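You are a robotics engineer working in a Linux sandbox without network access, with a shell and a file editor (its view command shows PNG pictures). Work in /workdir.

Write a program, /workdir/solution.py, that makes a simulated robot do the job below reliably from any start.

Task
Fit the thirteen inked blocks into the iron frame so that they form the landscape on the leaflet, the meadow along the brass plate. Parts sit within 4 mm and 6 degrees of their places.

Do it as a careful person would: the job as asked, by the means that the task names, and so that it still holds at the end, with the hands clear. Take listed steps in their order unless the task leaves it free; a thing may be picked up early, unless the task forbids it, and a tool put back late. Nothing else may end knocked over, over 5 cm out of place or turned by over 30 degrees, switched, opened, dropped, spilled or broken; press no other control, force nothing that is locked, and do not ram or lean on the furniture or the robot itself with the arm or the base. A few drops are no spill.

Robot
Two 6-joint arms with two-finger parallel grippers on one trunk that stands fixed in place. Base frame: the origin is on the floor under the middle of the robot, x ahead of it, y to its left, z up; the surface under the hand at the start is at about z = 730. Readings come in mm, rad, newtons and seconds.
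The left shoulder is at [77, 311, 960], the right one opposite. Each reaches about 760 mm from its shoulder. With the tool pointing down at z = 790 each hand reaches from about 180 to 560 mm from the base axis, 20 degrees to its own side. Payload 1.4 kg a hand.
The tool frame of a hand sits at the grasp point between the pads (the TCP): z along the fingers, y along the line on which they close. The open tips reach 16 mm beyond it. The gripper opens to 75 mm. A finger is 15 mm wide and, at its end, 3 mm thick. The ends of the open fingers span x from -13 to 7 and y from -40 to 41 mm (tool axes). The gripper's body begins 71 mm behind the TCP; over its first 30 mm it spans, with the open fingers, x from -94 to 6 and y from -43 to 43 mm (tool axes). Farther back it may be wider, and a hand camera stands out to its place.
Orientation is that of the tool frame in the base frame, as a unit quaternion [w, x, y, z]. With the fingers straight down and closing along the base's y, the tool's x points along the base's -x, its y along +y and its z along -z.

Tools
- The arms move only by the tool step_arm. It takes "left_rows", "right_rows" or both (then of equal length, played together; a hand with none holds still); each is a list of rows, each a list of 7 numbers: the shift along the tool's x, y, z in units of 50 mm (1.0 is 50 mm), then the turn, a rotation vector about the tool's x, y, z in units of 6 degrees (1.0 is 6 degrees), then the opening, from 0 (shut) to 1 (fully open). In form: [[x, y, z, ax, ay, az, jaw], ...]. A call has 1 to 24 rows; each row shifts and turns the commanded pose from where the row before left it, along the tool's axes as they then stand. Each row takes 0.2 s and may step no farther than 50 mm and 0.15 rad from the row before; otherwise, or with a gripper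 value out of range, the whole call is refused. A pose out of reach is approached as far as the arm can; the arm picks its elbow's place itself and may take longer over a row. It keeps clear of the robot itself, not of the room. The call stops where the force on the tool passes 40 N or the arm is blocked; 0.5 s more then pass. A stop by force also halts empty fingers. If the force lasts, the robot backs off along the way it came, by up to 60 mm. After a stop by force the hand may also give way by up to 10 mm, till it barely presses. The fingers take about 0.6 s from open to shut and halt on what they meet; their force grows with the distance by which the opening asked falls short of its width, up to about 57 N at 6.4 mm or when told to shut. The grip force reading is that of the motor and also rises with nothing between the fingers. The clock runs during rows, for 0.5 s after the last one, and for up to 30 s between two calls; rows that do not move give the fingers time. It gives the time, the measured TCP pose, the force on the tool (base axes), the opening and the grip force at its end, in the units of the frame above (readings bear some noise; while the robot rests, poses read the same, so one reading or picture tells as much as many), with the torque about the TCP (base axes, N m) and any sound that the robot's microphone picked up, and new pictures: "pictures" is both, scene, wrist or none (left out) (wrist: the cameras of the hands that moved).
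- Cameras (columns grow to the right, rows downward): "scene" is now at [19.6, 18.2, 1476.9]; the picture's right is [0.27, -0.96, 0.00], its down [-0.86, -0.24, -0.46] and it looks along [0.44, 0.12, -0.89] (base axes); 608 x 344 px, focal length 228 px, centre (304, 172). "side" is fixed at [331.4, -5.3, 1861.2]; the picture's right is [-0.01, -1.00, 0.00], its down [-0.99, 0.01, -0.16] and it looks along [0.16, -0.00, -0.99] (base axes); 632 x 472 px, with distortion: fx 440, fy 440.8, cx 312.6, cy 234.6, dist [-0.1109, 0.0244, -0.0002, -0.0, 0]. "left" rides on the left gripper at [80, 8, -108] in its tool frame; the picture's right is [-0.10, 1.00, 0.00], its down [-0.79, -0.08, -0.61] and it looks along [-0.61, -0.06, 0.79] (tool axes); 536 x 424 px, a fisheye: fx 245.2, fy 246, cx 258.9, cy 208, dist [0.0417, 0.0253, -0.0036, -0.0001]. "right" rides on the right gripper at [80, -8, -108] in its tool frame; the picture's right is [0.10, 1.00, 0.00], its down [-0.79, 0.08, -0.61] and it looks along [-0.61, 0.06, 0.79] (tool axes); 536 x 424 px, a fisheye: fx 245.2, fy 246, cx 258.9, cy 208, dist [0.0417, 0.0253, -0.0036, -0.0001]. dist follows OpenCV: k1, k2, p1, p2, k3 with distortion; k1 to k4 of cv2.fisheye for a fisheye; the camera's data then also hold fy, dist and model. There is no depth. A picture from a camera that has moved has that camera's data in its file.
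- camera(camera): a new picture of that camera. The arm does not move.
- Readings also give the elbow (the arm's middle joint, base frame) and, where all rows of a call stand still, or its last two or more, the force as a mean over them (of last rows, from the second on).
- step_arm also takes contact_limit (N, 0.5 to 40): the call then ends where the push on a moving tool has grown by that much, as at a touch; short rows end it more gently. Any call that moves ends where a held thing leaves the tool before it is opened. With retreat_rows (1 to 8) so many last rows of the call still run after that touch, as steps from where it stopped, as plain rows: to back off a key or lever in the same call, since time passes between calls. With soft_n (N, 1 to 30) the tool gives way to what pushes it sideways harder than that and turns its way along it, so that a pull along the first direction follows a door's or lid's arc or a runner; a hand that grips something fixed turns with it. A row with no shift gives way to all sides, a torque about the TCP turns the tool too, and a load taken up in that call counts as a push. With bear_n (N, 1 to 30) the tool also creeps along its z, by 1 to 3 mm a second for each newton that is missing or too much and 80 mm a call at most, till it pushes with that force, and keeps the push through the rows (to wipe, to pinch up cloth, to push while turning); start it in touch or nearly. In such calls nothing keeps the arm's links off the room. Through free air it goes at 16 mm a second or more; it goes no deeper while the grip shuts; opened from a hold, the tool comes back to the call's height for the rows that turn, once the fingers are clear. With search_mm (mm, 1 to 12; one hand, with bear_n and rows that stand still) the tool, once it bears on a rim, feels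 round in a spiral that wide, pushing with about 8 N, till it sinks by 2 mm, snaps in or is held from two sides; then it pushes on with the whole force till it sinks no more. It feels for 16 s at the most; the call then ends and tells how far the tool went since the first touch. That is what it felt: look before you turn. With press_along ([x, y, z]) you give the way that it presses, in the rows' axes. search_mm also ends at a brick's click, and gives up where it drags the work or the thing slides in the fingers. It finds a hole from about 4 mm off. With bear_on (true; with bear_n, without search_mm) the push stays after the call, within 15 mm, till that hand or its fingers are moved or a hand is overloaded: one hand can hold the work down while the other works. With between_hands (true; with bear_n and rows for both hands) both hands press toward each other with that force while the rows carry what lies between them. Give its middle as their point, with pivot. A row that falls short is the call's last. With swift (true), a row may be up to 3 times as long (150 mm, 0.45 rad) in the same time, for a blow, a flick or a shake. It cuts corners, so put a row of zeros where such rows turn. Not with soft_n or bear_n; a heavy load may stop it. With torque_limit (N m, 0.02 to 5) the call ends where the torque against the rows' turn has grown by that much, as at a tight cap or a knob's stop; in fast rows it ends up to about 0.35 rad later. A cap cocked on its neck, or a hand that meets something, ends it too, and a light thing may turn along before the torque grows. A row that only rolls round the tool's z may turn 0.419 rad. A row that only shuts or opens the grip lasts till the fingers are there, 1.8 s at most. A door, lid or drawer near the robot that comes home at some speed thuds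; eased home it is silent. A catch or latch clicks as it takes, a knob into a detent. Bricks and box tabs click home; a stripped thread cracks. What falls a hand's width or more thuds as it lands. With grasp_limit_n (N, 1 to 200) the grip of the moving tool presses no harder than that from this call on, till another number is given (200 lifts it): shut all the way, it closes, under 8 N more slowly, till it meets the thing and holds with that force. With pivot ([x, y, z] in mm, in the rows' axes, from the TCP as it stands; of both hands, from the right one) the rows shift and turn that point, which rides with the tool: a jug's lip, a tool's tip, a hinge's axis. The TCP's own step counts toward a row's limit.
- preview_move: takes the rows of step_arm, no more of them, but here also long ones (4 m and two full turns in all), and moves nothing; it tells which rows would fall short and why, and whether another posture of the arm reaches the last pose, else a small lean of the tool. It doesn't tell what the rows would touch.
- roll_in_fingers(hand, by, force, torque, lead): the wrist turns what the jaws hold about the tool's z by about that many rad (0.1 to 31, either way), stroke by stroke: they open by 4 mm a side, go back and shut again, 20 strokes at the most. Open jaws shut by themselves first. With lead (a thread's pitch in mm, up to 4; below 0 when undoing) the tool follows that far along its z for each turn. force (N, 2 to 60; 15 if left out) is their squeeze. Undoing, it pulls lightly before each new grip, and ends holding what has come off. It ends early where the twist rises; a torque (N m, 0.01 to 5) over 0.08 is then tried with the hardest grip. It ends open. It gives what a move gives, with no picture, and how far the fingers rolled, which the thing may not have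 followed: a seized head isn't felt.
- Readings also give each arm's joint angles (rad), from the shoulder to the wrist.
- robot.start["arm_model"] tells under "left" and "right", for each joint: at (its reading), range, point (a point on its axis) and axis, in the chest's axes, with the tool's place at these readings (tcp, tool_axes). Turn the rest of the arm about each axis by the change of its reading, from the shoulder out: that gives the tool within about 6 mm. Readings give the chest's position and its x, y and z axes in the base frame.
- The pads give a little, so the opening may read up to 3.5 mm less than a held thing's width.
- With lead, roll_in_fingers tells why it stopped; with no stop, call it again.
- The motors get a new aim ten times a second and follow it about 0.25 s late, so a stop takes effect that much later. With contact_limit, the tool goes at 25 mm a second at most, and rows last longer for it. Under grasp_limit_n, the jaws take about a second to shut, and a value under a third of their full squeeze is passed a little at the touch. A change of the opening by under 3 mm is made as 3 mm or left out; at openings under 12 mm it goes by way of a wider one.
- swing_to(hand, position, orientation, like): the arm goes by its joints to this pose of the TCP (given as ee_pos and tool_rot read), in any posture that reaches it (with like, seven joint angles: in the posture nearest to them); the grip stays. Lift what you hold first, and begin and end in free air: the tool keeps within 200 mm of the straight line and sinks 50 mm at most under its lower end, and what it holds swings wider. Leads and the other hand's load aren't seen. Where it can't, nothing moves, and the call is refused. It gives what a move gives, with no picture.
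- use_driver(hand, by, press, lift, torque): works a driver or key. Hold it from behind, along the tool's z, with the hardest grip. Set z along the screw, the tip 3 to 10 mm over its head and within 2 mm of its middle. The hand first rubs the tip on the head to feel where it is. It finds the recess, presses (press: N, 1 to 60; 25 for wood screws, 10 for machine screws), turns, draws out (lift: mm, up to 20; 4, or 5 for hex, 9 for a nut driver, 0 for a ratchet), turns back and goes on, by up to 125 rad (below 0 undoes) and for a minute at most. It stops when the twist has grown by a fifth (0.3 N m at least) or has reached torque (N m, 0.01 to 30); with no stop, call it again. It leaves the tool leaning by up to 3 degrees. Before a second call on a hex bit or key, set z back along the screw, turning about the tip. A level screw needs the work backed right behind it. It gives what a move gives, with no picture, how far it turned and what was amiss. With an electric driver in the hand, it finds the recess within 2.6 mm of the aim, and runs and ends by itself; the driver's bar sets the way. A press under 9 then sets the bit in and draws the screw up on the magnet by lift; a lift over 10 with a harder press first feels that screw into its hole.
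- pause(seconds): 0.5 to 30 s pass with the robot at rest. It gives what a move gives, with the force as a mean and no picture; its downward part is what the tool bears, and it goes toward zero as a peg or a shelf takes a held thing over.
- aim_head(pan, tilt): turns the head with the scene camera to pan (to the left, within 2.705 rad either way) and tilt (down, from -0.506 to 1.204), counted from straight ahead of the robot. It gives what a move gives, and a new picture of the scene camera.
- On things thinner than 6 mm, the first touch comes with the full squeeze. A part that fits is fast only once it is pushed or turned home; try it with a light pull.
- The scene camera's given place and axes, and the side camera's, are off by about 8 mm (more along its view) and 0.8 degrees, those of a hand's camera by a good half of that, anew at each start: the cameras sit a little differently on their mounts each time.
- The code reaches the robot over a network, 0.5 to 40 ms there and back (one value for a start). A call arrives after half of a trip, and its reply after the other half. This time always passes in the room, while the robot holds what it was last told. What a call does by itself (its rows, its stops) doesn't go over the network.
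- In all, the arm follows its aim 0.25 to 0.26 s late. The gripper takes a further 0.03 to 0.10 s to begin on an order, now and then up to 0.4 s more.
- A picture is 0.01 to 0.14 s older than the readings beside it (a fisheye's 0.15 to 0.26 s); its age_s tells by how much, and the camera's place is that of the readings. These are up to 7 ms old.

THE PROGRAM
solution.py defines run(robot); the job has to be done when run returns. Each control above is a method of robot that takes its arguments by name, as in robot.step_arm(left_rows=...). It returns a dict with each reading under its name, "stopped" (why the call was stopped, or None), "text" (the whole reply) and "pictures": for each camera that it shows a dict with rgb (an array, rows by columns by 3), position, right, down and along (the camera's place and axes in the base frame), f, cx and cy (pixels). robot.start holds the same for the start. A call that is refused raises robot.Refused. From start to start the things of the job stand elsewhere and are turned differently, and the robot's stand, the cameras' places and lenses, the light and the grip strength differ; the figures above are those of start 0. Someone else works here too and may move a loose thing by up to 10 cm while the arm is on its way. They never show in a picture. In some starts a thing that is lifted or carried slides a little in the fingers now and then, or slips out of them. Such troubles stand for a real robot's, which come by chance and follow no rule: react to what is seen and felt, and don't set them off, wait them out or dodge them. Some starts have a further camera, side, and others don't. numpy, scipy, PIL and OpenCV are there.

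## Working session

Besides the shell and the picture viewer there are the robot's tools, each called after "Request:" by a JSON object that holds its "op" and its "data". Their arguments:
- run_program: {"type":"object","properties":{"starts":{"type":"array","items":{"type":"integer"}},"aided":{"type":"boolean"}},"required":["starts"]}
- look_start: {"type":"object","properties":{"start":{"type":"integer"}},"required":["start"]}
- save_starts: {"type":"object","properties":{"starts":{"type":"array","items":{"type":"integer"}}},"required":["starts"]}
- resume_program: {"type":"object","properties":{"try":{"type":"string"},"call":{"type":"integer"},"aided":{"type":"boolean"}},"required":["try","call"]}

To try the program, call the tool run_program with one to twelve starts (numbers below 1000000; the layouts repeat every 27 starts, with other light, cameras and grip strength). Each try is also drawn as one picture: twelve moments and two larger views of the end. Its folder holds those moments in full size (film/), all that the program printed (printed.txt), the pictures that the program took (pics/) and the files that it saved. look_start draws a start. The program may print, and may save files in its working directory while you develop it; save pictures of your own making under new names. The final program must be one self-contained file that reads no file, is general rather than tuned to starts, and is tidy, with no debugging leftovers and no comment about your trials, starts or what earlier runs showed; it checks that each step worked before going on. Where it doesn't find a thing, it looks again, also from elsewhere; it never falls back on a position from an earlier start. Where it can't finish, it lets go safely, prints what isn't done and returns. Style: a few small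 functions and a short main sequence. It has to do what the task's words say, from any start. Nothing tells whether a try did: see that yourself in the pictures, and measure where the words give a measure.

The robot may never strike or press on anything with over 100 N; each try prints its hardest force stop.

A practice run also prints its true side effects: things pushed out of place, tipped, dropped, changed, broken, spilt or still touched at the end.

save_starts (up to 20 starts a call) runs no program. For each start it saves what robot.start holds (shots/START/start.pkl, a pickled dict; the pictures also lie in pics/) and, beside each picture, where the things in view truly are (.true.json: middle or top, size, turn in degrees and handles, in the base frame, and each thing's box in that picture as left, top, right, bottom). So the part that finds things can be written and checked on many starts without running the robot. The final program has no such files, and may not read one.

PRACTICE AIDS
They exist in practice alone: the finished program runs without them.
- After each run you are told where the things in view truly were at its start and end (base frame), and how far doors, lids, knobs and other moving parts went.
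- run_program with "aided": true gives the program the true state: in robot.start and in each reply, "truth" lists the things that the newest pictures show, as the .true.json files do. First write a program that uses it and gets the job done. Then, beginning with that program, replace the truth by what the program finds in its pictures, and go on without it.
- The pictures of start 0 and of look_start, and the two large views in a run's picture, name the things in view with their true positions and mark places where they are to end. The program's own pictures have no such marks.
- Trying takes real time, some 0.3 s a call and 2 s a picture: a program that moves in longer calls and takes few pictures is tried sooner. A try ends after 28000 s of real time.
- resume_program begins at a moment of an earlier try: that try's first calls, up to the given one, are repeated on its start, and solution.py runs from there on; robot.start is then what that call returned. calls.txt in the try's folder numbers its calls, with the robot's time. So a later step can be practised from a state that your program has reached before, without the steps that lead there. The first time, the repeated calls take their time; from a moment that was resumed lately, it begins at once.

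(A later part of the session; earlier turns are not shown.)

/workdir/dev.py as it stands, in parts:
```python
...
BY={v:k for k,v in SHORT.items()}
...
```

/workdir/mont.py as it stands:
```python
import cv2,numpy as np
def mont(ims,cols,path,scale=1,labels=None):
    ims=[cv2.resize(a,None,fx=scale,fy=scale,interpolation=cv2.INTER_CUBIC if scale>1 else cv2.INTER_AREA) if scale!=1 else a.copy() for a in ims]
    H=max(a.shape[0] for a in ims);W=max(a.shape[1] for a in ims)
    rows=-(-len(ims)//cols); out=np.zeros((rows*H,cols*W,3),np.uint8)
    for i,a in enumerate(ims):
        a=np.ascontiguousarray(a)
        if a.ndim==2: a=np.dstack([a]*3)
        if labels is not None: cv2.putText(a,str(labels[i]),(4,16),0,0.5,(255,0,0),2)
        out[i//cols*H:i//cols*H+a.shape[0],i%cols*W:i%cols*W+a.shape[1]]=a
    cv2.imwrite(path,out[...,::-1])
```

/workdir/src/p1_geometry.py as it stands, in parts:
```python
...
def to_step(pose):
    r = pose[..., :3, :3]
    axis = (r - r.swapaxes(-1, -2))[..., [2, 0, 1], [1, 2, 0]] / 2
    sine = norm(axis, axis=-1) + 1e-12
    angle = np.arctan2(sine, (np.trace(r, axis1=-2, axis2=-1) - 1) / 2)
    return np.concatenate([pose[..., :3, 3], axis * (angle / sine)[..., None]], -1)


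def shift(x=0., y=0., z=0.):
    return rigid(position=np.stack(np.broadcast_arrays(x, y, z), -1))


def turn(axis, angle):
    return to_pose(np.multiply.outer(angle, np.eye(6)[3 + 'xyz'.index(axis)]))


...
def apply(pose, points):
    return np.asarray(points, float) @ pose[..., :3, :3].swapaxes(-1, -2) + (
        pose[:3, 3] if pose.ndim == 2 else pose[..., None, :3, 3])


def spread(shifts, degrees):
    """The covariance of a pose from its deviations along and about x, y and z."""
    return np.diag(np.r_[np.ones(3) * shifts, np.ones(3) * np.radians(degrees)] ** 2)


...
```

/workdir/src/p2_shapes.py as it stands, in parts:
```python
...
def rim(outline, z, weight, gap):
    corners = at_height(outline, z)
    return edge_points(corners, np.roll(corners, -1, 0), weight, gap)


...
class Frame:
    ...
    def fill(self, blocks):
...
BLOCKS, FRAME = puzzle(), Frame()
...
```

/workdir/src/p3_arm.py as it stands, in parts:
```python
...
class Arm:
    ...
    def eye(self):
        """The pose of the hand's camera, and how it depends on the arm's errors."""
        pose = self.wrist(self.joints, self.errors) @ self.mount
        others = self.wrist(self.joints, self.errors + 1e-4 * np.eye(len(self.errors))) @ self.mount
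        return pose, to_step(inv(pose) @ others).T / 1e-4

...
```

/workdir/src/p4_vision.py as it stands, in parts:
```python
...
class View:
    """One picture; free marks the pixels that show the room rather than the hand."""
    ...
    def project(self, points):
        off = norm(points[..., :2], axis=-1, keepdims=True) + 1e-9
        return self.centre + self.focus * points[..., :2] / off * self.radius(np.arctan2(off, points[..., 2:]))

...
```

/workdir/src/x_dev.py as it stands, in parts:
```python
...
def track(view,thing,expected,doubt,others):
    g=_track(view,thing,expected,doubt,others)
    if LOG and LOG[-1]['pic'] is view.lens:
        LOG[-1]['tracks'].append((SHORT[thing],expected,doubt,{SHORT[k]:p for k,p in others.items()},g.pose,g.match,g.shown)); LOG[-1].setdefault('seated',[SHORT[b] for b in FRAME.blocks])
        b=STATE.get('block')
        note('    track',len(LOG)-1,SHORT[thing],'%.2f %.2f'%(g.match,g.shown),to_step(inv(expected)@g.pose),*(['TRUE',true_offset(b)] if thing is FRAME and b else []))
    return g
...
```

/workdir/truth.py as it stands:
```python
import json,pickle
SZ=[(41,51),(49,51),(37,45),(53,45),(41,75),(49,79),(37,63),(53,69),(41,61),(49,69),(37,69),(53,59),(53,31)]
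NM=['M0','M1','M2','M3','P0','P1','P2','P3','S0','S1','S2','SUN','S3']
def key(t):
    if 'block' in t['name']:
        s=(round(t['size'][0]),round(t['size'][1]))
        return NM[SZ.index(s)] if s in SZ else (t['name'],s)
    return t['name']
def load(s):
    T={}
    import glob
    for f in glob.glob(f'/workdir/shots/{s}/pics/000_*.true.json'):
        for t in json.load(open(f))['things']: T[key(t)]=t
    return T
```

```bash
cd /workdir && cat src/p8*.py src/p9*.py src/x_dev.py; cat v1.py; cat ed.py
```

```text
# ---------------------------------------------------------------- handling

def confirm(scene, arm, block):
    """Measure a block anew from where the hand is."""
    view, before = scene.look(arm), scene.poses[block]
    if block not in scene.spot_blocks(arm, view) and not (block in scene.poses and scene.follow(arm, view, block)):
        scene.forget(block, before[:3, 3])
        raise Setback(f'the {block.name} is not where it was')
    if norm(to_step(inv(before) @ scene.poses[block]) * MISS_SCALE) > 25:
        raise Setback(f'the {block.name} has moved')


def approach(scene, arm, block, hand, opening):
    """Bring the fingertips down to just above a block; hand is their goal in its axes."""
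    ready(scene, arm)
    arm.opening = min(opening, OPEN)
    arm.move(overhead(scene.poses[block] @ hand))
    confirm(scene, arm, block)
    arm.move(scene.poses[block] @ shift(z=12 + finger_depth(inv(hand))) @ hand, 4, 10)
    confirm(scene, arm, block)


def finger_depth(held):
    """How far the fingertips reach below the face of a block that has this pose in the hand's axes."""
    return -apply(inv(held), [[7, 0, 16], [-8, 0, 16]])[:, 2].min()


def pick(scene, arm, block, grip):
    """Take a block and lift it; gives its pose in the hand's axes."""
    approach(scene, arm, block, grip, block.width + LEEWAY)
    for _ in range(4):
        arm.move(scene.poses[block] @ grip, (3, 3, 1.2), 8)
        confirm(scene, arm, block)
        held = inv(arm.hand()) @ scene.poses[block]
        note('down', (inv(held) @ inv(grip))[:3, 3], finger_depth(held))
        if abs(finger_depth(held) - DEPTH) < 1.6 and norm((held @ grip)[:3, 3]) < 6:
            break
    scene.forget(block, scene.poses[block][:3, 3])
    arm.grip = grip
    arm.set_opening(0)
    note('picked', arm.width - block.width)
    if abs(arm.width + 1 - block.width) > 2.5:
        arm.let_go(block.width + LEEWAY)
        raise Setback(f'the fingers missed the {block.name}')
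    arm.rise()
    return held


def set_aside(scene, arm, block):
    """Put the held block down on a free place, looking at that place first."""
    grip = arm.grip
    for _ in range(3):
        pose = choose_clearing(scene, arm, block, grip)
        note('aside', pose[:3, 3])
        arm.move(overhead(pose @ grip))
        scene.spot_blocks(arm, scene.look(arm))
        scene.forget(block, pose[:3, 3])
        if not scene.blocks_near(pose[:3, 3], 65):
            break
    arm.move(shift(z=14) @ pose @ grip, pace=15)
    arm.press(shift(z=-4) @ pose @ grip)
    arm.let_go(block.width + LEEWAY)


def drag(scene, arm, block, touch, ways, hook=False):
    """Set the fingertips on or behind a block and draw it by these shifts."""
    approach(scene, arm, block, touch, 0 if hook else 16)
    hand = scene.poses[block] @ shift(z=-12 if hook else -20) @ touch
    scene.forget(block, scene.poses[block][:3, 3] + ways[-1])
    arm.press(hand)
    for start, end in zip([np.zeros(3), *ways], ways):
        arm.trace(shift(*np.linspace(start, end, int(norm(end - start) / 7) + 3).T) @ hand)
    arm.rise()
    arm.set_opening(OPEN)


def fetch(scene, block):
    """Draw a block that can't be gripped where it lies to where it can."""
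    hook = min(norm(scene.poses[block][:2, 3] - arm.points[0, :2]) for arm in scene.arms) > 500
    arm, touch, yaw = choose_touch(scene, block, hook)
    turns = yaw + np.pi + np.radians(np.arange(-30, 31, 15) if hook else np.arange(0, 360, 15))
    way = choose_way(scene, arm, block, touch, turns)
    note('DRAG', block.name, arm.side, hook, np.degrees(np.arccos(-touch[2, 2])), scene.poses[block][:3, 3], way)
    drag(scene, arm, block, touch, [way], hook)


def study_hold(scene, arm, block, held):
    """Measure the frame anew, and give the held block's pose in the hand's axes."""
    view, hand = scene.look(arm), inv(arm.mount) @ arm.tips
    sighting = track(view, block, hand @ held, spread([2.5, 4, 3], [5, 2, 2]), {FRAME: scene.seen_by(arm)[FRAME]})
    if sighting.match < .55:
        raise Setback(f'the {block.name} does not show well in the fingers')
    if not scene.follow(arm, view, FRAME, cover={block: sighting.pose}):
        scene.frame_lost = True
        raise Setback('the frame is not where it was')
    return inv(hand) @ sighting.pose


def insert(scene, arm, block, held):
    """Slide the held block against its neighbours, which stand above the frame's wall, and let it down."""
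    def over(x, y, z):
        return scene.poses[FRAME] @ shift(x, y, z) @ block.snug @ inv(held)

    def offset():
        return to_step(inv(scene.poses[FRAME] @ block.snug) @ arm.hand() @ held)

    slope, middle = outward(block.outline)[0], (WALL - FLOOR + HEIGHT) / 2
    clear, pushes = (-6, 6 * (slope[0] - 1) / slope[1]), np.array([(8, 3), (3, -10), (8, -6)])
    if block.column < 3:
        early = pushes if block.row else [(8, clear[1])]
    else:
        early = [(-5, -9)] if block.row == 3 else []
    arm.move(overhead(over(*clear, 0)))
    held = study_hold(scene, arm, block, held)
    for _ in range(2):
        arm.move(over(*clear, HEIGHT + 8), 3, 12)
        held = study_hold(scene, arm, block, held)
        note('near', offset(), finger_depth(held))
        if not 1 < finger_depth(held) < 11:
            raise Setback(f'the {block.name} sits badly in the fingers')
        arm.move(over(*clear, middle), (3, 3, 2), 8)
        note('mid', offset())
        for push in early:
            arm.press(over(*push, middle))
        note('early', offset())
        low = finger_depth(held) - (2 if block.column < 3 else 4)
        arm.press(over(*np.clip([clear, *early][-1], [-6, -4], [5, 12]), low - 3 * bool(len(early))))
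        note('low', offset())
        for vigour in 1, 1.5:
            for push in pushes * vigour:
                arm.press(over(*push, low))
            held = study_hold(scene, arm, block, held)
            x, y, z = offset()[:3]
            note('seen', offset())
            if x > 4 or y < -4.5 or z > middle:
                break
            if max(-x, y) < 2.5 * vigour:
                return arm.let_go(block.width + LEEWAY)
    raise Setback(f'the {block.name} does not go in')


def check_seat(scene, arm, view, block):
    """Note from a picture whether a block lies flat in its place or loose near it."""
    scene.forget(block, (scene.poses[FRAME] @ block.snug)[:3, 3])
    others = scene.seen_by(arm)
    sighting = track(view, block, others[FRAME] @ block.snug, spread([3, 3, 4], [6, 6, 3]), others)
    pose = inv(others[FRAME]) @ sighting.pose
    miss = apply(inv(block.home) @ pose, at_height(block.outline, 0)) - at_height(block.outline, 0)
    note('after', to_step(inv(block.snug) @ pose), sighting.match, np.abs(miss[:, 2]).max())
    if sighting.match > .5 and np.abs(miss[:, 2]).max() < 5 + min(scene.setbacks, 2) and norm(miss[:, :2].mean(0)) < 4.5:
        FRAME.fill([*FRAME.blocks, block])
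    elif sighting.match > .6:
        scene.put(block, scene.poses[FRAME] @ pose, spread(2, 3))


def advance(scene, block):
    """Take a block one step on: into its place if that can be done, else to where it is easier to take."""
    if scene.frame_lost:
        find_frame(scene, *overview(scene))
    if block not in scene.poses:
        search(scene, block)
    miss = to_step(inv(scene.poses[FRAME] @ block.snug) @ scene.poses[block])
    choice = choose_grip(scene, block)
    if norm(miss[:2]) < 12 and abs(miss[5]) < .25 and (choice is None or scene.setbacks % 3 < 2):
        arm, touch, _ = choose_touch(scene, block, False)
        note('RUB', miss)
        ways = np.array([[12, 2, 0], [2, -14, 0], [10, -8, 0]]) - miss[:3] * [1, 1, 0]
        drag(scene, arm, block, touch, ways @ scene.poses[FRAME][:3, :3].T)
    elif choice is None:
        return fetch(scene, block)
    else:
        arm, grip, direct = choice
        note('plan', block.name, arm.side, direct, np.degrees(np.arcsin(-grip[2, 0])), scene.poses[block][:3, 3])
        held = pick(scene, arm, block, grip)
        if not direct:
            return set_aside(scene, arm, block)
        insert(scene, arm, block, held)
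    view = scene.look(arm)
    scene.follow(arm, view, FRAME, cover={block: scene.seen_by(arm)[FRAME] @ block.snug})
    check_seat(scene, arm, view, block)
    if block not in FRAME.blocks:
        raise Setback(f'the {block.name} does not lie flat in its place')


def recover(scene, block):
    """Get both hands free and above the things after a setback."""
    for arm in scene.arms:
        if not arm.parked or arm.holds():
            arm.resume()
        if arm.holds():
            if scene.frame_lost:
                find_frame(scene, *overview(scene))
            ready(scene, arm)
            set_aside(scene, arm, block)
        elif arm.opening == 0:
            scene.forget(block, arm.hand()[:3, 3])
            arm.set_opening(OPEN)


# ---------------------------------------------------------------- the job

def persist(scene, block, step, is_done, tries):
    """Repeat a step until it has worked, recovering from setbacks in between."""
    scene.setbacks, shaken = 0, False
    for _ in range(tries):
        try:
            if shaken:
                recover(scene, block)
            shaken = False
            step()
            if is_done():
                return
        except (Setback, scene.robot.Refused) as setback:
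            print(f'Trying again: {setback}.')
            note('SETBACK', setback)
            scene.setbacks, shaken = scene.setbacks + 1, True
    recover(scene, block)
    raise Setback('too many setbacks')


def inspect(scene):
    """Look at the whole landscape, and strike from it the blocks that don't lie as they should."""
    if scene.frame_lost:
        find_frame(scene, *overview(scene))
    for arm in sorted(scene.arms, key=lambda arm: arm.parked):
        view = look_at(scene, arm, scene.poses[FRAME][:3, 3], 190)
        if view and scene.follow(arm, view, FRAME):
            for block in BLOCKS:
                pose = scene.seen_by(arm)[FRAME] @ block.snug
                share = view.inked(block.ink, view.project(apply(pose, rim(block.outline * .7, 0, 1, 3)[:, :3])))
                note('ink', block.name, share)
                if share < .15:
                    scene.forget(block, (scene.poses[FRAME] @ block.snug)[:3, 3])
            return
    scene.frame_lost = True
    raise Setback('the frame is not where it was')


def run(robot):
    scene = Scene(robot)
    try:
        persist(scene, None, lambda: survey(scene), lambda: True, 3)
        for _ in range(3):
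            for block in BLOCKS:
                if block not in FRAME.blocks:
                    persist(scene, block, lambda: advance(scene, block), lambda: block in FRAME.blocks, 14)
            persist(scene, None, lambda: inspect(scene), lambda: True, 3)
            if len(FRAME.blocks) == len(BLOCKS):
                break
    except (Setback, robot.Refused) as setback:
        print(f'Stopping: {setback}.')
    for arm in scene.arms:
        with suppress(Setback, robot.Refused):
            arm.park()
    missing = [block.name for block in BLOCKS if block not in FRAME.blocks]
    print('Not fitted: ' + ', '.join(missing) + '.' if missing else 'All thirteen blocks lie in the frame.')

import pickle,time,sys,traceback
sys.path.insert(0,'/workdir')
import truth as _truth
np.set_printoptions(precision=1,suppress=True,linewidth=200,sign=' ')
SHORT=dict(zip(BLOCKS,'M3 M2 M1 M0 P3 P2 P1 P0 SUN S3 S2 S1 S0'.split())); SHORT[FRAME]='F'
BY={v:k for k,v in SHORT.items()}
NOTES=open('notes.txt','w'); LOG=[]; TRUE={}; STATE={'pics':0}
def note(*a):
    def f(x):
        if isinstance(x,np.ndarray) and x.shape==(6,): return str(x*[1,1,1,57.3,57.3,57.3])
        return '%.2f'%x if isinstance(x,float) else str(x)
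    print(*[f(x) for x in a],file=NOTES,flush=True)
def true_offset(b):
    if 'iron frame' not in TRUE or SHORT[b] not in TRUE: return None
    f,t=TRUE['iron frame'],TRUE[SHORT[b]]; c=(b.outline.min(0)+b.outline.max(0))/2
    F=shift(*f['centre'][:2],f['centre'][2]-8.3)@turn('z',np.radians(f['yaw']))
    B=shift(*t['centre'])@turn('z',np.radians(t['yaw']))@shift(-c[0],-c[1],11)
    s=to_step(inv(F@b.snug)@B); return np.r_[s[:3],t.get('tilt',0),np.degrees(s[5])]
_look=Scene.look
def look(self,arm):
    def snap():
        r=self.robot.camera(camera=arm.side); STATE['pics']+=1
        for t in r.get('truth',[]): TRUE[_truth.key(t)]=t
        return r['pictures'][arm.side]
    arm.snapshot=snap
    v=_look(self,arm); LOG.append(dict(side=arm.side,pic=v.lens,free=np.packbits(v.free),tracks=[],truth=dict(TRUE),joints=arm.joints,width=arm.width,errors=arm.errors.copy(),tips=arm.tips,poses={SHORT[k]:p for k,p in self.poses.items()})); return v
Scene.look=look
_track=track
def track(view,thing,expected,doubt,others):
    g=_track(view,thing,expected,doubt,others)
    if LOG and LOG[-1]['pic'] is view.lens:
        LOG[-1]['tracks'].append((SHORT[thing],expected,doubt,{SHORT[k]:p for k,p in others.items()},g.pose,g.match,g.shown)); LOG[-1].setdefault('seated',[SHORT[b] for b in FRAME.blocks])
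        b=STATE.get('block')
        note('    track',len(LOG)-1,SHORT[thing],'%.2f %.2f'%(g.match,g.shown),to_step(inv(expected)@g.pose),*(['TRUE',true_offset(b)] if thing is FRAME and b else []))
    return g
_play=Arm.play
def play(self,aims,**o):
    step=self.robot.step_arm
    class R:
        def step_arm(_,**k):
            r=step(**k)
            if r['stopped'] or 'short by' in r['text'] or 'sound' in r['text'].lower(): note('REPLY',[l for l in r['text'].split('\n') if 'stop' in l.lower() or 'short' in l or 'sound' in l.lower()])
            return r
    rb=self.robot; self.robot=R()
    try: _play(self,aims,**o)
    finally: self.robot=rb
Arm.play=play
GL=[]; _glide=Arm.glide
def glide(self,goal,pace=30.,free=True):
    a=dict(side=self.side,start=self.joints,goal=goal,lag=self.lag.copy(),free=free,pic=len(LOG),aim0=self.aim); GL.append(a)
    try: _glide(self,goal,pace,free)
    finally: a.update(aim=self.aim,joints=self.joints,reading=self.reading)
Arm.glide=glide
_persist=persist
def persist(scene,block,*a):
    STATE['block']=block; t=time.time()
    _persist(scene,block,*a)
    if block: note('DONE',SHORT[block],scene.setbacks,true_offset(block),int(time.time()-t))
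    else: note('missing',[SHORT[b] for b in BLOCKS if b not in scene.poses and b not in FRAME.blocks],int(time.time()-t))
_run=run
def run(robot):
    t0=time.time()
    try: _run(robot)
    finally:
        pickle.dump(LOG,open('log.pkl','wb')); pickle.dump(GL,open('gl.pkl','wb')); print('real',int(time.time()-t0),STATE['pics'])
from dev import *
import sys
L=pickle.load(open(f'runs/{sys.argv[1]}/log.pkl','rb')); ims=[]
for k in map(int,sys.argv[2:]):
    e=L[k]; v=View(e['pic']); v.free=np.unpackbits(e['free'])[:v.free.size].reshape(v.free.shape)
    P={}; FRAME.fill([BY[n] for n in e.get('seated',[])])
    for n,ex,d,o,p,m,sh in e['tracks']: P.update({BY[a]:b for a,b in o.items() if a not in('F',)and BY[a] not in P}); P[BY[n]]=p
    tr={BY[t[0]] for t in e['tracks']}
    im=cv2.resize(v.lens['rgb'],None,fx=1.5,fy=1.5,interpolation=cv2.INTER_CUBIC)
    im[cv2.Canny(cv2.resize(v.free,None,fx=1.5,fy=1.5,interpolation=cv2.INTER_NEAREST)*255,50,100)>0]=(0,255,255)
    for t in tr:
        for u in v.project(apply(P[t],visible_edges(v,t,P[t],P)[:,:3])): cv2.circle(im,tuple(((u+.5)*1.5-.5).round().astype(int)),1,(255,0,0),-1)
    ims.append(im[:480,60:740])
mont(ims,3,'v/a.png',labels=sys.argv[2:])
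def sub(p,old,new):
    p='/workdir/src/'+p; s=open(p).read(); assert s.count(old)==1,(p,old,s.count(old)); open(p,'w').write(s.replace(old,new))
def span(p,a,b,new):
    p='/workdir/src/'+p; s=open(p).read(); i=s.index(a); j=s.index(b,i) if b else len(s); open(p,'w').write(s[:i]+new+s[j:])
```

```bash
cd /workdir && for s in 45 46 0 22; do echo == $s; grep -E '^(after|SETBACK|DONE|RUB|DRAG|aside|REPLY)' runs/016_start$s/notes.txt | cut -c1-170; done | head -190
```

```text
== 45
after [-0.   0.4  0.8  0.7  0.7 -0. ] 0.98 1.45
DONE M3 0 [ 0.5  0.3  0.3  0.   0. ] 32
aside [ 295. -140.  752.]
SETBACK the meadow block 3 has moved
after [-0.1 -1.3  3.9 -1.  -0.5 -0.5] 0.87 4.38
DONE M2 1 [ 0.2  0.3  0.3  0.   0. ] 97
aside [ 295. -140.  752.]
after [-0.2 -1.7  3.2 -1.2  0.6  0.5] 0.91 3.91
DONE M1 0 [ 0.4  0.9  0.3  0.   1. ] 80
aside [ 295. -140.  752.]
after [-0.4 -2.   5.5 -2.  -0.3 -0.6] 0.98 6.36
SETBACK the meadow block 1 does not lie flat in its place
RUB [-0.4 -2.   5.5 -2.  -0.3 -0.6]
after [ 1.4 -0.   3.4 -1.   1.9 -0. ] 0.99 4.51
DONE M0 1 [-1.   0.8  0.3  0.   0. ] 91
after [-0.1  0.3 -0.5  2.4 -0.8 -0.2] 0.96 1.46
DONE P3 0 [ 0.1  1.5  0.3  0.   0. ] 32
after [ 0.1 -1.8  3.2 -1.5 -0.5 -0.2] 0.84 3.91
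DONE P2 0 [-0.6  0.5  0.3  0.   0. ] 61
after [ 0.2  0.2  1.1  1.  -0.   0.1] 0.82 1.90
DONE P1 0 [-0.1  0.1  0.3  0.   0. ] 39
after [-0.3  0.   0.2  0.6  0.4  0.3] 0.77 0.50
DONE P0 0 [ 0.2  0.4  0.3  0.   0. ] 45
after [-0.5  0.1  0.9  0.9 -0.2 -0.5] 0.95 1.22
DONE SUN 0 [-0.2  1.5  0.3  0.   0. ] 37
aside [ 514.1 -162.4  760.6]
after [-0.8  1.6  2.   1.1 -0.7  0.5] 0.93 2.61
DONE S3 0 [-0.4 -0.4  0.3  0.   0. ] 82
after [-0.5  1.   1.3  0.4 -0.4 -0.3] 0.93 1.66
DONE S2 0 [-0.5 -0.2  0.3  0.   0. ] 53
DRAG sky block 2 right True 63.15 [ 706.7 -212.1  756.4] [-138.7  -18.8    0. ]
SETBACK the sky block 2 is not where it was
after [ 0.2 -0.3  0.4  0.5  0.2 -0.5] 0.74 0.67
DONE S1 1 [ 0.3 -0.6  0.3  0.   0. ] 125
after [-1.3 -1.1  1.1  0.8 -0.1 -0.3] 0.95 1.42
DONE S0 0 [-1.7 -0.8  0.3  0.   0. ] 53
== 46
after [-0.7 -0.6  1.5  0.9 -1.5  0.5] 0.97 2.35
DONE M3 0 [-0.5  0.6  0.3  0.   1. ] 45
after [ 0.2 -2.2  3.1 -0.7 -0.2  0.4] 0.78 3.46
DONE M2 0 [-0.2  0.6  0.3  0.   0. ] 47
aside [295. -70. 752.]
after [-0.7  1.  -0.9  2.9 -1.6 -0.2] 0.92 2.66
DONE M1 0 [ 0.2  0.6  0.3  0.   0. ] 80
aside [ 295. -140.  752.]
SETBACK the meadow block 1 is not where it was
aside [295. -70. 752.]
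after [-0.7 -0.1  1.5  1.2 -0.9 -0.2] 0.73 2.34
DONE M0 1 [ 0.6  0.6  0.3  0.   0. ] 113
after [-0.6 -0.5  1.2  0.4  0.3  1. ] 0.98 1.62
DONE P3 0 [-0.5  0.2  0.3  0.   1. ] 32
aside [ 422.6  401.6  760.2]
after [-0.4 -3.6  4.7 -1.  -0.5  0.1] 0.97 5.23
SETBACK the mountain block 3 does not lie flat in its place
RUB [-0.4 -3.6  4.7 -1.  -0.5  0.1]
after [-1.6 -1.5  4.1  0.3 -1.2 -0.1] 0.66 4.64
DONE P2 1 [-0.2  1.2  0.3  0.   0. ] 84
after [-0.6  0.4  0.7  2.3 -1.   0. ] 0.85 2.04
DONE P1 0 [-0.8  1.2  0.3  0.   0. ] 43
aside [ 295. -140.  752.]
after [-0.7  1.1 -1.3  1.8  0.1 -0.1] 0.77 2.34
DONE P0 0 [-0.4  0.2  0.3  0.   0. ] 79
after [ 0.  -1.2  1.1  1.2 -0.2  0.3] 0.96 1.53
DONE SUN 0 [-0.6 -0.2  0.3  0.   0. ] 31
aside [ 465.1 -122.1  761.1]
after [-0.4 -0.4  1.   1.   0.6  0.2] 0.88 1.54
DONE S3 0 [-0.6  0.4  0.3  0.   0. ] 99
after [-0.1 -1.   0.7 -0.2  0.4  0.2] 0.83 0.96
DONE S2 0 [-0.2  0.8  0.3  0.   0. ] 43
aside [ 295. -210.  752.]
REPLY ['stopped in row 6 (right hand): the held thing left the tool; the commanded pose is now the measured one']
SETBACK the right arm stopped: stopped in row 6 (right hand): the held thing left the tool; the commanded pose is now the measured one
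aside [295. -70. 752.]
after [-0.1  0.5  1.6  3.7  0.5  1.2] 0.68 3.51
DONE S1 1 [-1.   0.8  0.3  0.   1. ] 91
aside [ 476.   300.9  760.2]
after [-1.6 -0.3  1.5  2.3  6.5  1.9] 0.85 4.81
DONE S0 0 [-1.6  1.8  0.3  0.   2. ] 80
== 0
aside [ 295.  140.  752.]
after [-0.3  0.5  0.3 -0.3 -0.2  0.2] 0.98 0.42
DONE M3 0 [ 0.4  1.3  0.3  0.   0. ] 77
after [-0.1 -0.9  3.5 -1.5 -2.6  1.3] 0.88 4.89
DONE M2 0 [-0.7  0.3  0.3  0.   3. ] 48
DRAG meadow block 2 right True 31.04 [ 606.8 -172.4  757.8] [-59.9   2.7   0. ]
after [ 0.1 -0.5  1.5 -1.3  0.8  0.6] 0.92 2.32
DONE M1 0 [-0.7  0.1  0.3  0.   1. ] 56
after [-0.5  1.  -1.7  1.6  0.1 -0.1] 0.77 2.41
DONE M0 0 [-0.1 -0.4  0.3  0.   1. ] 39
aside [ 455.7  397.7  758.6]
after [-0.8 -0.   1.8  0.3 -0.   0.9] 0.91 1.99
DONE P3 0 [-0.3  0.5  0.3  0.   1. ] 77
aside [ 559.4  395.   756.3]
after [-0.8  0.1 -0.8  0.9  1.2 -0.3] 0.85 1.51
DONE P2 0 [-0.2 -0.1  0.3  0.   0. ] 65
after [ 0.1 -1.   1.8  0.9  0.  -0.2] 0.87 2.53
DONE P1 0 [-0.1 -0.3  0.3  0.   0. ] 41
after [ 0.4 -0.4  2.6  1.2 -0.1  0.1] 0.92 3.52
DONE P0 0 [-1.1  0.9  0.3  0.   1. ] 47
after [ 0.1 -0.5  1.3  1.5 -0.5  0.1] 0.97 1.96
DONE SUN 0 [-0.2  0.6  0.3  0.   0. ] 35
aside [ 295.   70.  752.]
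after [-0.1 -0.6  1.5  0.6 -0.5  0. ] 0.98 1.86
DONE S3 0 [-0.4  0.9  0.3  0.   1. ] 68
aside [ 295. -140.  752.]
after [-1.   2.5  4.   1.3 -0.6 -0.3] 0.87 4.81
DONE S2 0 [-0.3  0.3  0.3  0.   1. ] 84
DRAG sky block 2 right True 30.46 [ 682.1 -271.7  754.4] [-100.    -2.2    0. ]
aside [ 295. -140.  752.]
after [-0.5  0.1 -1.2  2.   0.4  0.6] 0.98 2.94
DONE S1 0 [-0.5 -0.   0.3  0.   0. ] 111
DRAG sky block 1 left True 45.38 [ 673.6  139.6  756. ] [-122.5   67.8    0. ]
SETBACK the sky block 1 is not where it was
after [-0.4  0.3 -0.2  3.  -0.1 -0.4] 0.93 2.22
DONE S0 1 [-0.8  0.3  0.3  0.   0. ] 129
== 22
after [-0.4 -0.7  1.2  0.7 -0.4 -0.3] 0.97 1.50
DONE M3 0 [-0.5  0.1  0.3  0.  -1. ] 41
after [-0.7  0.8  1.7 -0.2  0.4 -0.5] 0.80 1.89
DONE M2 0 [-0.9  0.3  0.3  0.  -0. ] 58
after [-0.6  1.7  3.4 -2.  -1.  -0. ] 0.93 4.54
DONE M1 0 [-1.1  1.1  0.3  0.  -1. ] 49
DRAG meadow block 1 right False 22.33 [ 188.9 -219.9  757.6] [ 65.7  75.4   0. ]
after [-0.3 -2.3  4.8 -1.5 -0.6  0.3] 0.93 5.63
SETBACK the meadow block 1 does not lie flat in its place
RUB [-0.3 -2.3  4.8 -1.5 -0.6  0.3]
after [ 1.6 -0.7  3.3 -0.7  1.5  0.8] 0.81 4.12
DONE M0 1 [-0.3  0.6  0.3  0.  -0. ] 83
after [-0.3  0.3  0.4  2.  -1.4 -0.6] 0.94 1.17
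DONE P3 0 [-0.4  0.5  0.3  0.  -1. ] 32
after [-0.5 -2.2  4.9 -2.2 -1.1 -0.4] 0.96 5.98
SETBACK the mountain block 3 does not lie flat in its place
RUB [-0.5 -2.2  4.9 -2.2 -1.1 -0.4]
after [ 1.3 -0.6  2.5 -1.5  1.3  0.3] 0.80 3.70
DONE P2 1 [-0.3 -0.1  0.3  0.  -1. ] 63
after [-0.4 -1.8  4.  -1.5  2.6  0.8] 0.92 5.65
SETBACK the mountain block 2 does not lie flat in its place
RUB [-0.4 -1.8  4.  -1.5  2.6  0.8]
after [-0.6  0.3  0.1  1.2  0.9  0.1] 0.98 1.49
DONE P1 1 [-0.3  0.7  0.3  0.  -0. ] 56
after [ 0.3  1.8  3.6 -0.3  0.6  0.1] 0.63 3.97
DONE P0 0 [-0.2  1.1  0.3  0.  -0. ] 53
REPLY ['stopped in row 5 (left hand): the held thing left the tool; the commanded pose is now the measured one']
SETBACK the left arm stopped: stopped in row 5 (left hand): the held thing left the tool; the commanded pose is now the measured one
after [-0.6  0.1  1.7  1.2 -0.7 -0.5] 0.91 2.35
DONE SUN 1 [-0.1  0.6  0.3  0.  -1. ] 55
aside [ 515.7 -216.2  760.2]
after [-0.6  1.4  1.9 -1.2 -0.5  0.2] 0.92 2.48
DONE S3 0 [ 1.  -0.9  0.3  0.  -1. ] 86
after [-1.   4.1  7.4  2.5 -1.3  0.4] 0.89 9.16
SETBACK the sky block 3 does not lie flat in its place
RUB [-1.   4.1  7.4  2.5 -1.3  0.4]
after [-1.  -0.7  1.2  0.9 -0.   0.4] 0.91 1.68
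DONE S2 1 [-1.  -0.8  0.3  0.  -0. ] 69
aside [ 515.7 -216.2  760.2]
after [-0.1  1.   2.4  0.4 -1.3 -0.3] 0.92 3.09
DONE S1 0 [-0.2 -1.2  0.3  0.   1. ] 88
DRAG sky block 1 left True 39.71 [ 639.7   79.4  759. ] [-76.9  92.1   0. ]
after [-1.4 -3.4  7.9 -0.3 -1.  -0.4] 0.93 8.32
SETBACK the sky block 1 does not lie flat in its place
RUB [-1.4 -3.4  7.9 -0.3 -1.  -0.4]
after [ 3.5 -0.8  7.1 -0.2  1.3  0.3] 0.96 7.71
SETBACK the sky block 1 does not lie flat in its place
SETBACK the fingers missed the sky block 1
SETBACK the sky block 1 is nowhere to be seen
SETBACK the sky block 1 is nowhere to be seen
SETBACK the sky block 1 is nowhere to be seen
SETBACK the sky block 1 is nowhere to be seen
SETBACK the sky block 1 is nowhere to be seen
SETBACK the sky block 1 is nowhere to be seen
SETBACK the sky block 1 is nowhere to be seen
SETBACK the sky block 1 is nowhere to be seen
SETBACK the sky block 1 is nowhere to be seen
SETBACK the sky block 1 is nowhere to be seen
```

```bash
cd /workdir && grep -n -B4 -A1 -E '^after \[(-1.4 -3.4|-1.   4.1| 3.5 -0.8|-0.5 -2.2)' runs/016_start22/notes.txt | cut -c1-190; cat dev.py | head -40
```

```text
120-    track 70 F 0.81 0.80 [ 1.6 -1.3 -0.7 -0.1 -0.3 -0.1] TRUE [-0.3 -0.1  8.3  2.  -1. ]
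121-seen [ 0.2 -0.3  7.5  0.4  1.1 -0.6]
122-    track 71 F 0.79 0.86 [-0.7 -0.7  1.   0.  -0.1  0.1] TRUE [-0.3 -0.1  0.3  0.  -1. ]
123-    track 71 P2 0.96 1.00 [-0.5 -2.2  4.9 -2.2 -1.1 -0.4]
124:after [-0.5 -2.2  4.9 -2.2 -1.1 -0.4] 0.96 5.98
125-SETBACK the mountain block 3 does not lie flat in its place
--
242-    track 124 F 0.69 0.40 [-4.  -3.7 -5.4 -0.5 -0.8  0.4] TRUE [ 0.1 -0.7 10.3  2.  -1. ]
243-seen [-0.3  0.3 11.3  0.9  1.3 -0.1]
244-    track 125 F 0.71 0.51 [-0.6  1.  -0.2  0.   0.   0.1] TRUE [-1.2  0.1  0.3  0.  -0. ]
245-    track 125 S2 0.89 1.00 [-1.   4.1  7.4  2.5 -1.3  0.4]
246:after [-1.   4.1  7.4  2.5 -1.3  0.4] 0.89 9.16
247-SETBACK the sky block 3 does not lie flat in its place
--
291-    track 149 F 0.86 0.55 [ 2.3 -1.1 -1.2 -0.3 -0.2 -0.2] TRUE [-0.7 -0.7  7.3  1.   1. ]
292-seen [ 0.2 -0.5  7.5  0.1  1.1 -0.1]
293-    track 150 F 0.83 0.71 [-0.7  1.3  1.6  0.1  0.  -0.1] TRUE [-1.9  1.1  0.3  0.  -0. ]
294-    track 150 S0 0.93 1.00 [-1.4 -3.4  7.9 -0.3 -1.  -0.4]
295:after [-1.4 -3.4  7.9 -0.3 -1.  -0.4] 0.93 8.32
296-SETBACK the sky block 1 does not lie flat in its place
--
298-    track 151 S0 0.98 0.87 [ 1.   1.9  1.2  2.  -2.5 -0.4]
299-    track 152 S0 0.98 0.77 [-0.3  0.1 -1.  -0.1 -0.  -0.3]
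300-    track 153 F 0.86 0.54 [ 0.2  0.1 -0.5 -0.  -0.4 -0.1] TRUE [-1.9  1.1  0.3  0.  -0. ]
301-    track 153 S0 0.96 1.00 [ 3.5 -0.8  7.1 -0.2  1.3  0.3]
302:after [ 3.5 -0.8  7.1 -0.2  1.3  0.3] 0.96 7.71
303-SETBACK the sky block 1 does not lie flat in its place
import pickle,json,glob,sys,time
from solution import *
import truth
from mont import mont
np.set_printoptions(precision=2,suppress=True,linewidth=200)
SHORT=dict(zip(BLOCKS,'M3 M2 M1 M0 P3 P2 P1 P0 SUN S3 S2 S1 S0'.split())); SHORT[FRAME]='F'
BY={v:k for k,v in SHORT.items()}
def true_poses(tr):
    W={}
    for t in tr:
        k=truth.key(t)
        if k=='iron frame': W[FRAME]=shift(*t['centre'][:2],t['centre'][2]-8.3)@turn('z',np.radians(t['yaw']))
        elif k in BY:
            b=BY[k]; c=(b.outline.min(0)+b.outline.max(0))/2
            W[b]=shift(*t['centre'])@turn('z',np.radians(t['yaw']))@shift(-c[0],-c[1],11)
    return W
def tilts(tr): return {BY[truth.key(t)]:t['tilt'] for t in tr if truth.key(t) in BY}
class Fake:
    def __init__(s,start): s.start=start
def draw(view,sights,scale=2,colour=(255,0,0)):
    im=cv2.resize(view.lens['rgb'],None,fx=scale,fy=scale,interpolation=cv2.INTER_CUBIC)
    m=cv2.resize(view.free,None,fx=scale,fy=scale,interpolation=cv2.INTER_NEAREST)
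    im[cv2.Canny(m*255,50,100)>0]=(0,255,255)
    for thing,pose,label in sights:
        E=visible_edges(view,thing,pose,{t:p for t,p,_ in sights})
        for u in view.project(apply(pose,E[:,:3])): cv2.circle(im,tuple(((u+.5)*scale-.5).round().astype(int)),1,colour,-1)
        u=view.project(pose[:3,3][None])[0]*scale; cv2.putText(im,label,(int(u[0])-20,int(u[1])),0,.45,(255,255,255),2);cv2.putText(im,label,(int(u[0])-20,int(u[1])),0,.45,(0,0,0),1)
    return im
STARTS=[3,6,8,12,15,19,26,31,40,47,50,52]
```

```bash
cd /workdir && cat > v2.py <<'E'
from dev import *
import sys
ims=[]
for a in sys.argv[1:]:
    run,k=a.split(':'); L=pickle.load(open(f'runs/{run}/log.pkl','rb')); e=L[int(k)]
    v=View(e['pic']); n,ex,d,o,p,m,sh=e['tracks'][-1]; b=BY[n]
    c=v.project(p[:3,3][None])[0].astype(int); R=62; S=5
    im=cv2.resize(cv2.getRectSubPix(v.lens['rgb'],(2*R+1,2*R+1),(float(c[0]),float(c[1]))),None,fx=S,fy=S,interpolation=cv2.INTER_CUBIC)
    for pose,col in (p,(255,0,0)),(ex,(0,255,0)):
        for u in v.project(apply(pose,rim(b.outline,0,1,3)[:,:3])): cv2.circle(im,tuple(((u-c+R+.5)*S-.5).round().astype(int)),1,col,-1)
    ims.append(im)
mont(ims,3,'v/a.png',labels=sys.argv[1:])
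E
python v2.py 016_start22:71 016_start22:125 016_start22:150
```

```text
(no output)
```

View /workdir/v/a.png

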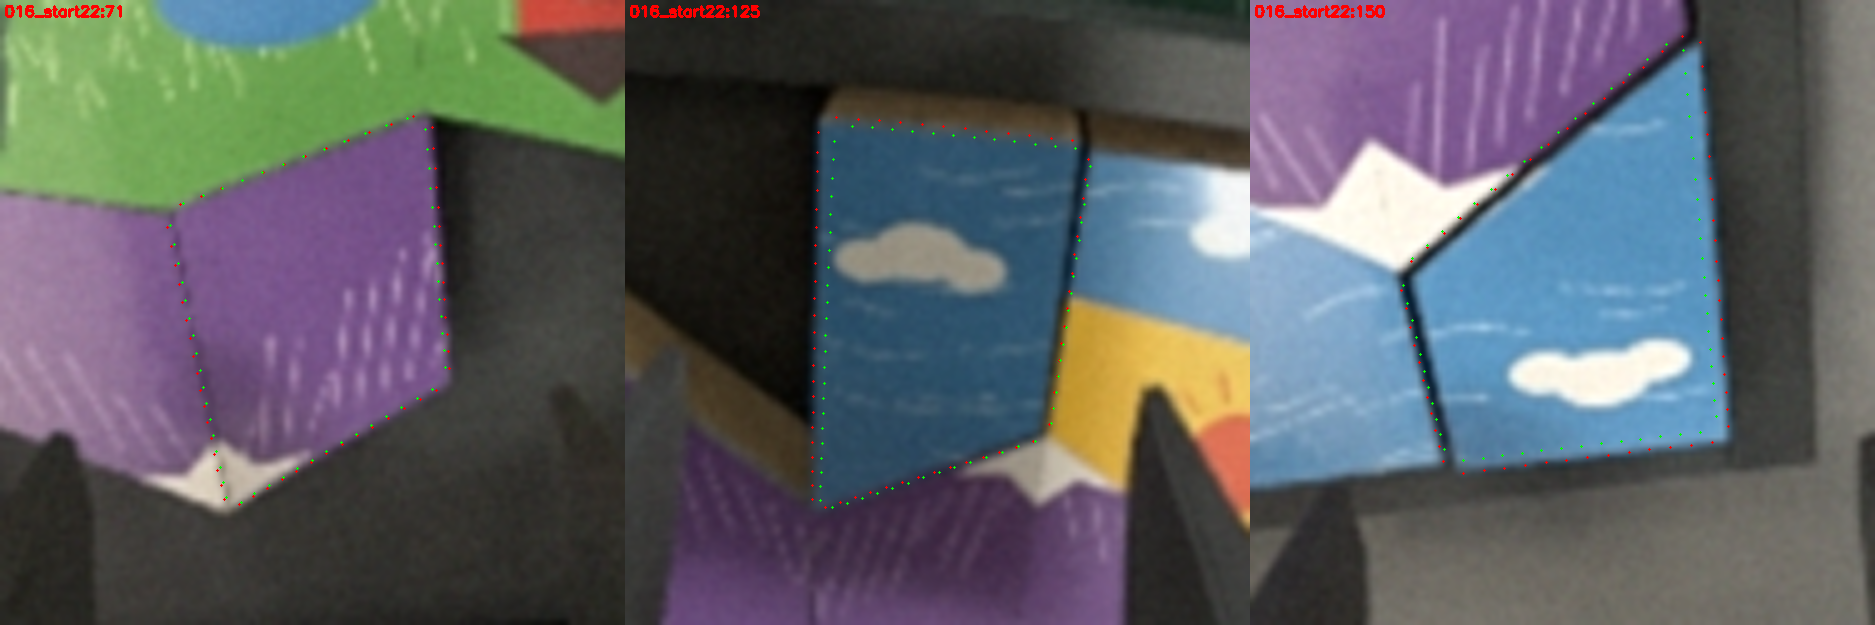

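```bash
cd /workdir && ls runs | tr '\n' ' '; cat > d5.py <<'E'
from dev import *
rows=[]
for run in sorted(glob.glob('runs/01[456]_start*')):
    try: L=pickle.load(open(run+'/log.pkl','rb'))
    except Exception as ex: continue
    for k,e in enumerate(L):
        if not e['tracks']: continue
        n,ex,d,o,p,m,sh=e['tracks'][-1]
        if n=='F' or not np.allclose(d,spread([3,3,4],[6,6,3])): continue
        v=View(e['pic']); v.free=np.unpackbits(e['free'])[:v.free.size].reshape(v.free.shape)
        FRAME.fill([BY[x] for x in e.get('seated',[]) if x!=n]); O={BY[a]:b for a,b in o.items()}
        t=e['truth'][n]; b=BY[n]
        out=[]
        for fake in (np.eye(4),shift(z=-6),shift(z=-11),shift(z=-5)@turn('x',.2),shift(z=-5)@turn('y',.22)):
            E=ex@fake
            g=track(v,b,E,spread([2.5,2.5,.1],[.1,.1,2]),O); s=to_step(inv(E@inv(b.snug)@b.home)@g.pose)
            out+=[g.match,norm(s[:2])]
        s=to_step(inv(ex)@p)
        rows.append([t['centre'][2],t.get('tilt',0),m,s[2],np.degrees(norm(s[3:5])),*out]); 
        if s[2]>3.5 or t['centre'][2]>755 or out[0]<m-.15: print(run[5:],k,n,np.array(rows[-1]))
R=np.array(rows); pickle.dump(R,open('d5.pkl','wb')); print(len(R))
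ok=R[:,0]<755
for i,name in enumerate('true -6 -11 tx ty'.split()):
    print(name,'match pct',np.percentile(R[ok,5+2*i],[0,5,25,50,75,95,100]),'diff',np.percentile(R[ok,5+2*i]-R[ok,2],[0,5,25,50,75,95,100]),'xy',np.percentile(R[ok,6+2*i],[0,5,50,95,100]))
E
python d5.py
```

```text
003_start0 004_start0 005_start0 006_start12 006_start15 006_start19 006_start26 006_start3 006_start31 006_start40 006_start47 006_start50 006_start52 006_start6 006_start8 007_start12 007_start3 007_start31 007_start47 008_start0 008_start3 009_start0 010_start0 010_start22 010_start38 010_start45 010_start46 010_start7 011_start7 012_start7 013_start7 014_start7 015_start0 015_start22 015_start38 015_start45 015_start46 015_start7 016_start0 016_start22 016_start45 016_start46 015_start0 28 M3 [ 754.      0.      0.98    6.36    1.23    0.37    0.58    0.58    5.55    0.56    5.51    0.68    7.87    0.48    8.02]
015_start0 78 P2 [ 754.      0.      0.93    3.82    0.66    0.82    1.44    0.56    0.9     0.47    8.23    0.74    0.41    0.52    2.3 ]
015_start0 92 P0 [ 754.      0.      0.83    1.69    0.72    0.65    2.49    0.47    1.74    0.49    3.64    0.69    1.31    0.48    2.11]
015_start0 99 SUN [ 754.      0.      0.93    1.91    1.1     0.66    0.64    0.57    1.86    0.56    7.03    0.77    1.73    0.34    1.12]
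015_start22 35 M2 [ 754.      0.      0.88    3.75    0.94    0.72    0.94    0.54    4.82    0.48    8.07    0.6     2.03    0.39    3.69]
015_start38 133 S3 [ 754.      0.      0.97    0.75    2.01    0.76    2.13    0.52    2.36    0.57    6.      0.71    1.92    0.48    1.7 ]
015_start45 52 M1 [ 754.      0.      0.98    3.53    1.54    0.85    1.36    0.54    1.51    0.56    0.6     0.58    2.      0.47    4.6 ]
015_start45 64 M0 [ 754.      0.      0.95    4.76    1.71    0.78    2.1     0.49    1.76    0.47    1.04    0.51    1.95    0.55    0.8 ]
015_start46 38 M3 [ 754.      0.      0.97    1.57    1.48    0.74    0.68    0.54    3.17    0.53    1.58    0.48    1.83    0.39    0.65]
015_start46 64 M1 [754.     0.     0.87  -0.93   3.66   0.69   1.31   0.55   2.15   0.59   0.45   0.56   2.62   0.41   1.8 ]
015_start46 83 P3 [ 754.      0.      0.98    1.42    0.51    0.82    0.65    0.32    2.96    0.39    2.11    0.72    1.37    0.5     0.7 ]
015_start46 99 P2 [ 754.      0.      0.75    4.96    2.16    0.36    4.16    0.75    7.94    0.57    2.85    0.56    3.88    0.53    4.19]
015_start46 128 SUN [ 754.      0.      0.97    1.45    0.97    0.65    2.19    0.6     3.98    0.51    4.49    0.78    2.53    0.32    1.57]
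015_start7 32 M3 [ 754.      0.      0.97    1.48    1.13    0.81    0.37    0.53    3.47    0.55    1.62    0.54    2.11    0.39    0.88]
015_start7 102 SUN [ 754.      0.      0.97    1.18    1.15    0.67    1.69    0.6     4.64    0.53    4.17    0.76    2.34    0.34    2.08]
016_start0 43 M2 [ 754.      0.      0.88    3.52    2.96    0.93    0.36    0.54    3.03    0.52    0.7     0.64    2.25    0.36    0.85]
016_start0 110 SUN [ 754.      0.      0.97    1.33    1.61    0.73    1.97    0.61    2.56    0.61    3.78    0.8     2.32    0.4     0.61]
016_start0 134 S2 [ 754.      0.      0.87    3.96    1.39    0.78    1.27    0.55    3.75    0.67    5.99    0.59    1.23    0.42    3.37]
016_start22 43 M1 [ 754.      0.      0.93    3.35    2.24    0.78    0.84    0.57    4.59    0.6     7.7     0.57    0.74    0.49    3.75]
016_start22 54 M0 [ 754.      0.      0.93    4.82    1.63    0.79    1.73    0.49    2.18    0.52    3.64    0.51    2.16    0.49    1.71]
016_start22 71 P2 [ 754.      0.      0.96    4.88    2.47    0.83    1.43    0.51    2.15    0.43    0.18    0.7     0.51    0.57    0.75]
016_start22 81 P1 [ 754.      0.      0.92    4.02    3.04    0.89    1.1     0.54    1.58    0.51    0.3     0.66    1.56    0.55    0.65]
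016_start22 92 P0 [ 754.      0.      0.63    3.58    0.69    0.53    1.85    0.41    1.92    0.45    3.31    0.46    5.18    0.44    1.9 ]
016_start22 118 S3 [ 754.      0.      0.92    1.89    1.3     0.76    1.97    0.73    4.37    0.74    6.54    0.44    2.58    0.57    3.74]
016_start22 125 S2 [ 754.      0.      0.89    7.44    2.82    0.74    1.05    0.45    2.97    0.62    4.82    0.59    1.45    0.34    2.65]
016_start22 140 S1 [ 754.      0.      0.92    2.39    1.32    0.76    2.68    0.53    4.07    0.56    5.95    0.39    1.44    0.39    2.79]
016_start22 150 S0 [ 754.      0.      0.93    7.91    1.05    0.72    0.77    0.58    4.64    0.62    1.32    0.65    1.3     0.6     6.55]
016_start22 153 S0 [ 754.      0.      0.96    7.07    1.37    0.78    0.91    0.4     2.67    0.55    4.86    0.48    4.05    0.69    0.8 ]
016_start45 42 M2 [ 754.      0.      0.87    3.85    1.12    0.71    1.06    0.45    0.99    0.46    0.43    0.59    1.34    0.46    0.64]
016_start45 67 M0 [ 754.      0.      0.98    5.49    1.97    0.95    1.58    0.42    2.94    0.47    1.27    0.51    2.1     0.57    1.48]
016_start46 34 M3 [ 754.      0.      0.97    1.5     1.72    0.77    0.36    0.53    3.06    0.53    1.99    0.48    2.01    0.36    1.29]
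016_start46 55 M1 [754.     0.     0.92  -0.87   3.32   0.73   1.28   0.56   2.3    0.59   0.35   0.57   2.58   0.5    4.19]
016_start46 83 P3 [ 754.      0.      0.98    1.22    0.49    0.83    0.66    0.28    2.65    0.36    3.25    0.66    1.41    0.49    0.83]
016_start46 95 P2 [ 754.      0.      0.97    4.74    1.1     0.9     1.09    0.46    1.01    0.54    6.34    0.68    0.43    0.33    2.94]
016_start46 98 P2 [ 754.      0.      0.66    4.09    1.24    0.57    1.08    0.71    3.31    0.67    7.45    0.53    2.77    0.52    0.28]
016_start46 105 P1 [ 754.      0.      0.85    0.67    2.49    0.66    1.22    0.48    1.19    0.49    1.13    0.45    1.73    0.53    0.89]
016_start46 124 SUN [ 754.      0.      0.96    1.11    1.18    0.68    2.23    0.58    4.09    0.51    4.58    0.78    2.53    0.29    2.15]
016_start46 139 S3 [ 754.      0.      0.88    1.04    1.13    0.73    1.85    0.52    1.52    0.5     1.7     0.61    1.78    0.42    3.05]
121
true match pct [ 0.36  0.63  0.73  0.81  0.88  0.95  0.97] diff [-0.61 -0.24 -0.14 -0.09 -0.03 -0.    0.09] xy [ 0.23  0.47  1.4   2.5   4.16]
-6 match pct [ 0.28  0.4   0.48  0.53  0.57  0.71  0.75] diff [-0.7  -0.57 -0.44 -0.38 -0.3  -0.17  0.05] xy [ 0.44  1.01  2.52  5.25  7.94]
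-11 match pct [ 0.29  0.39  0.47  0.54  0.59  0.68  0.76] diff [-0.64 -0.55 -0.43 -0.38 -0.31 -0.18  0.04] xy [ 0.18  0.39  3.41  7.75  9.37]
tx match pct [ 0.36  0.44  0.53  0.59  0.69  0.77  0.8 ] diff [-0.52 -0.48 -0.36 -0.28 -0.2  -0.14 -0.09] xy [ 0.33  0.45  1.67  3.88  7.87]
ty match pct [ 0.29  0.34  0.42  0.49  0.54  0.63  0.7 ] diff [-0.66 -0.6  -0.49 -0.42 -0.33 -0.19 -0.12] xy [ 0.23  0.41  1.71  4.6   9.12]
```

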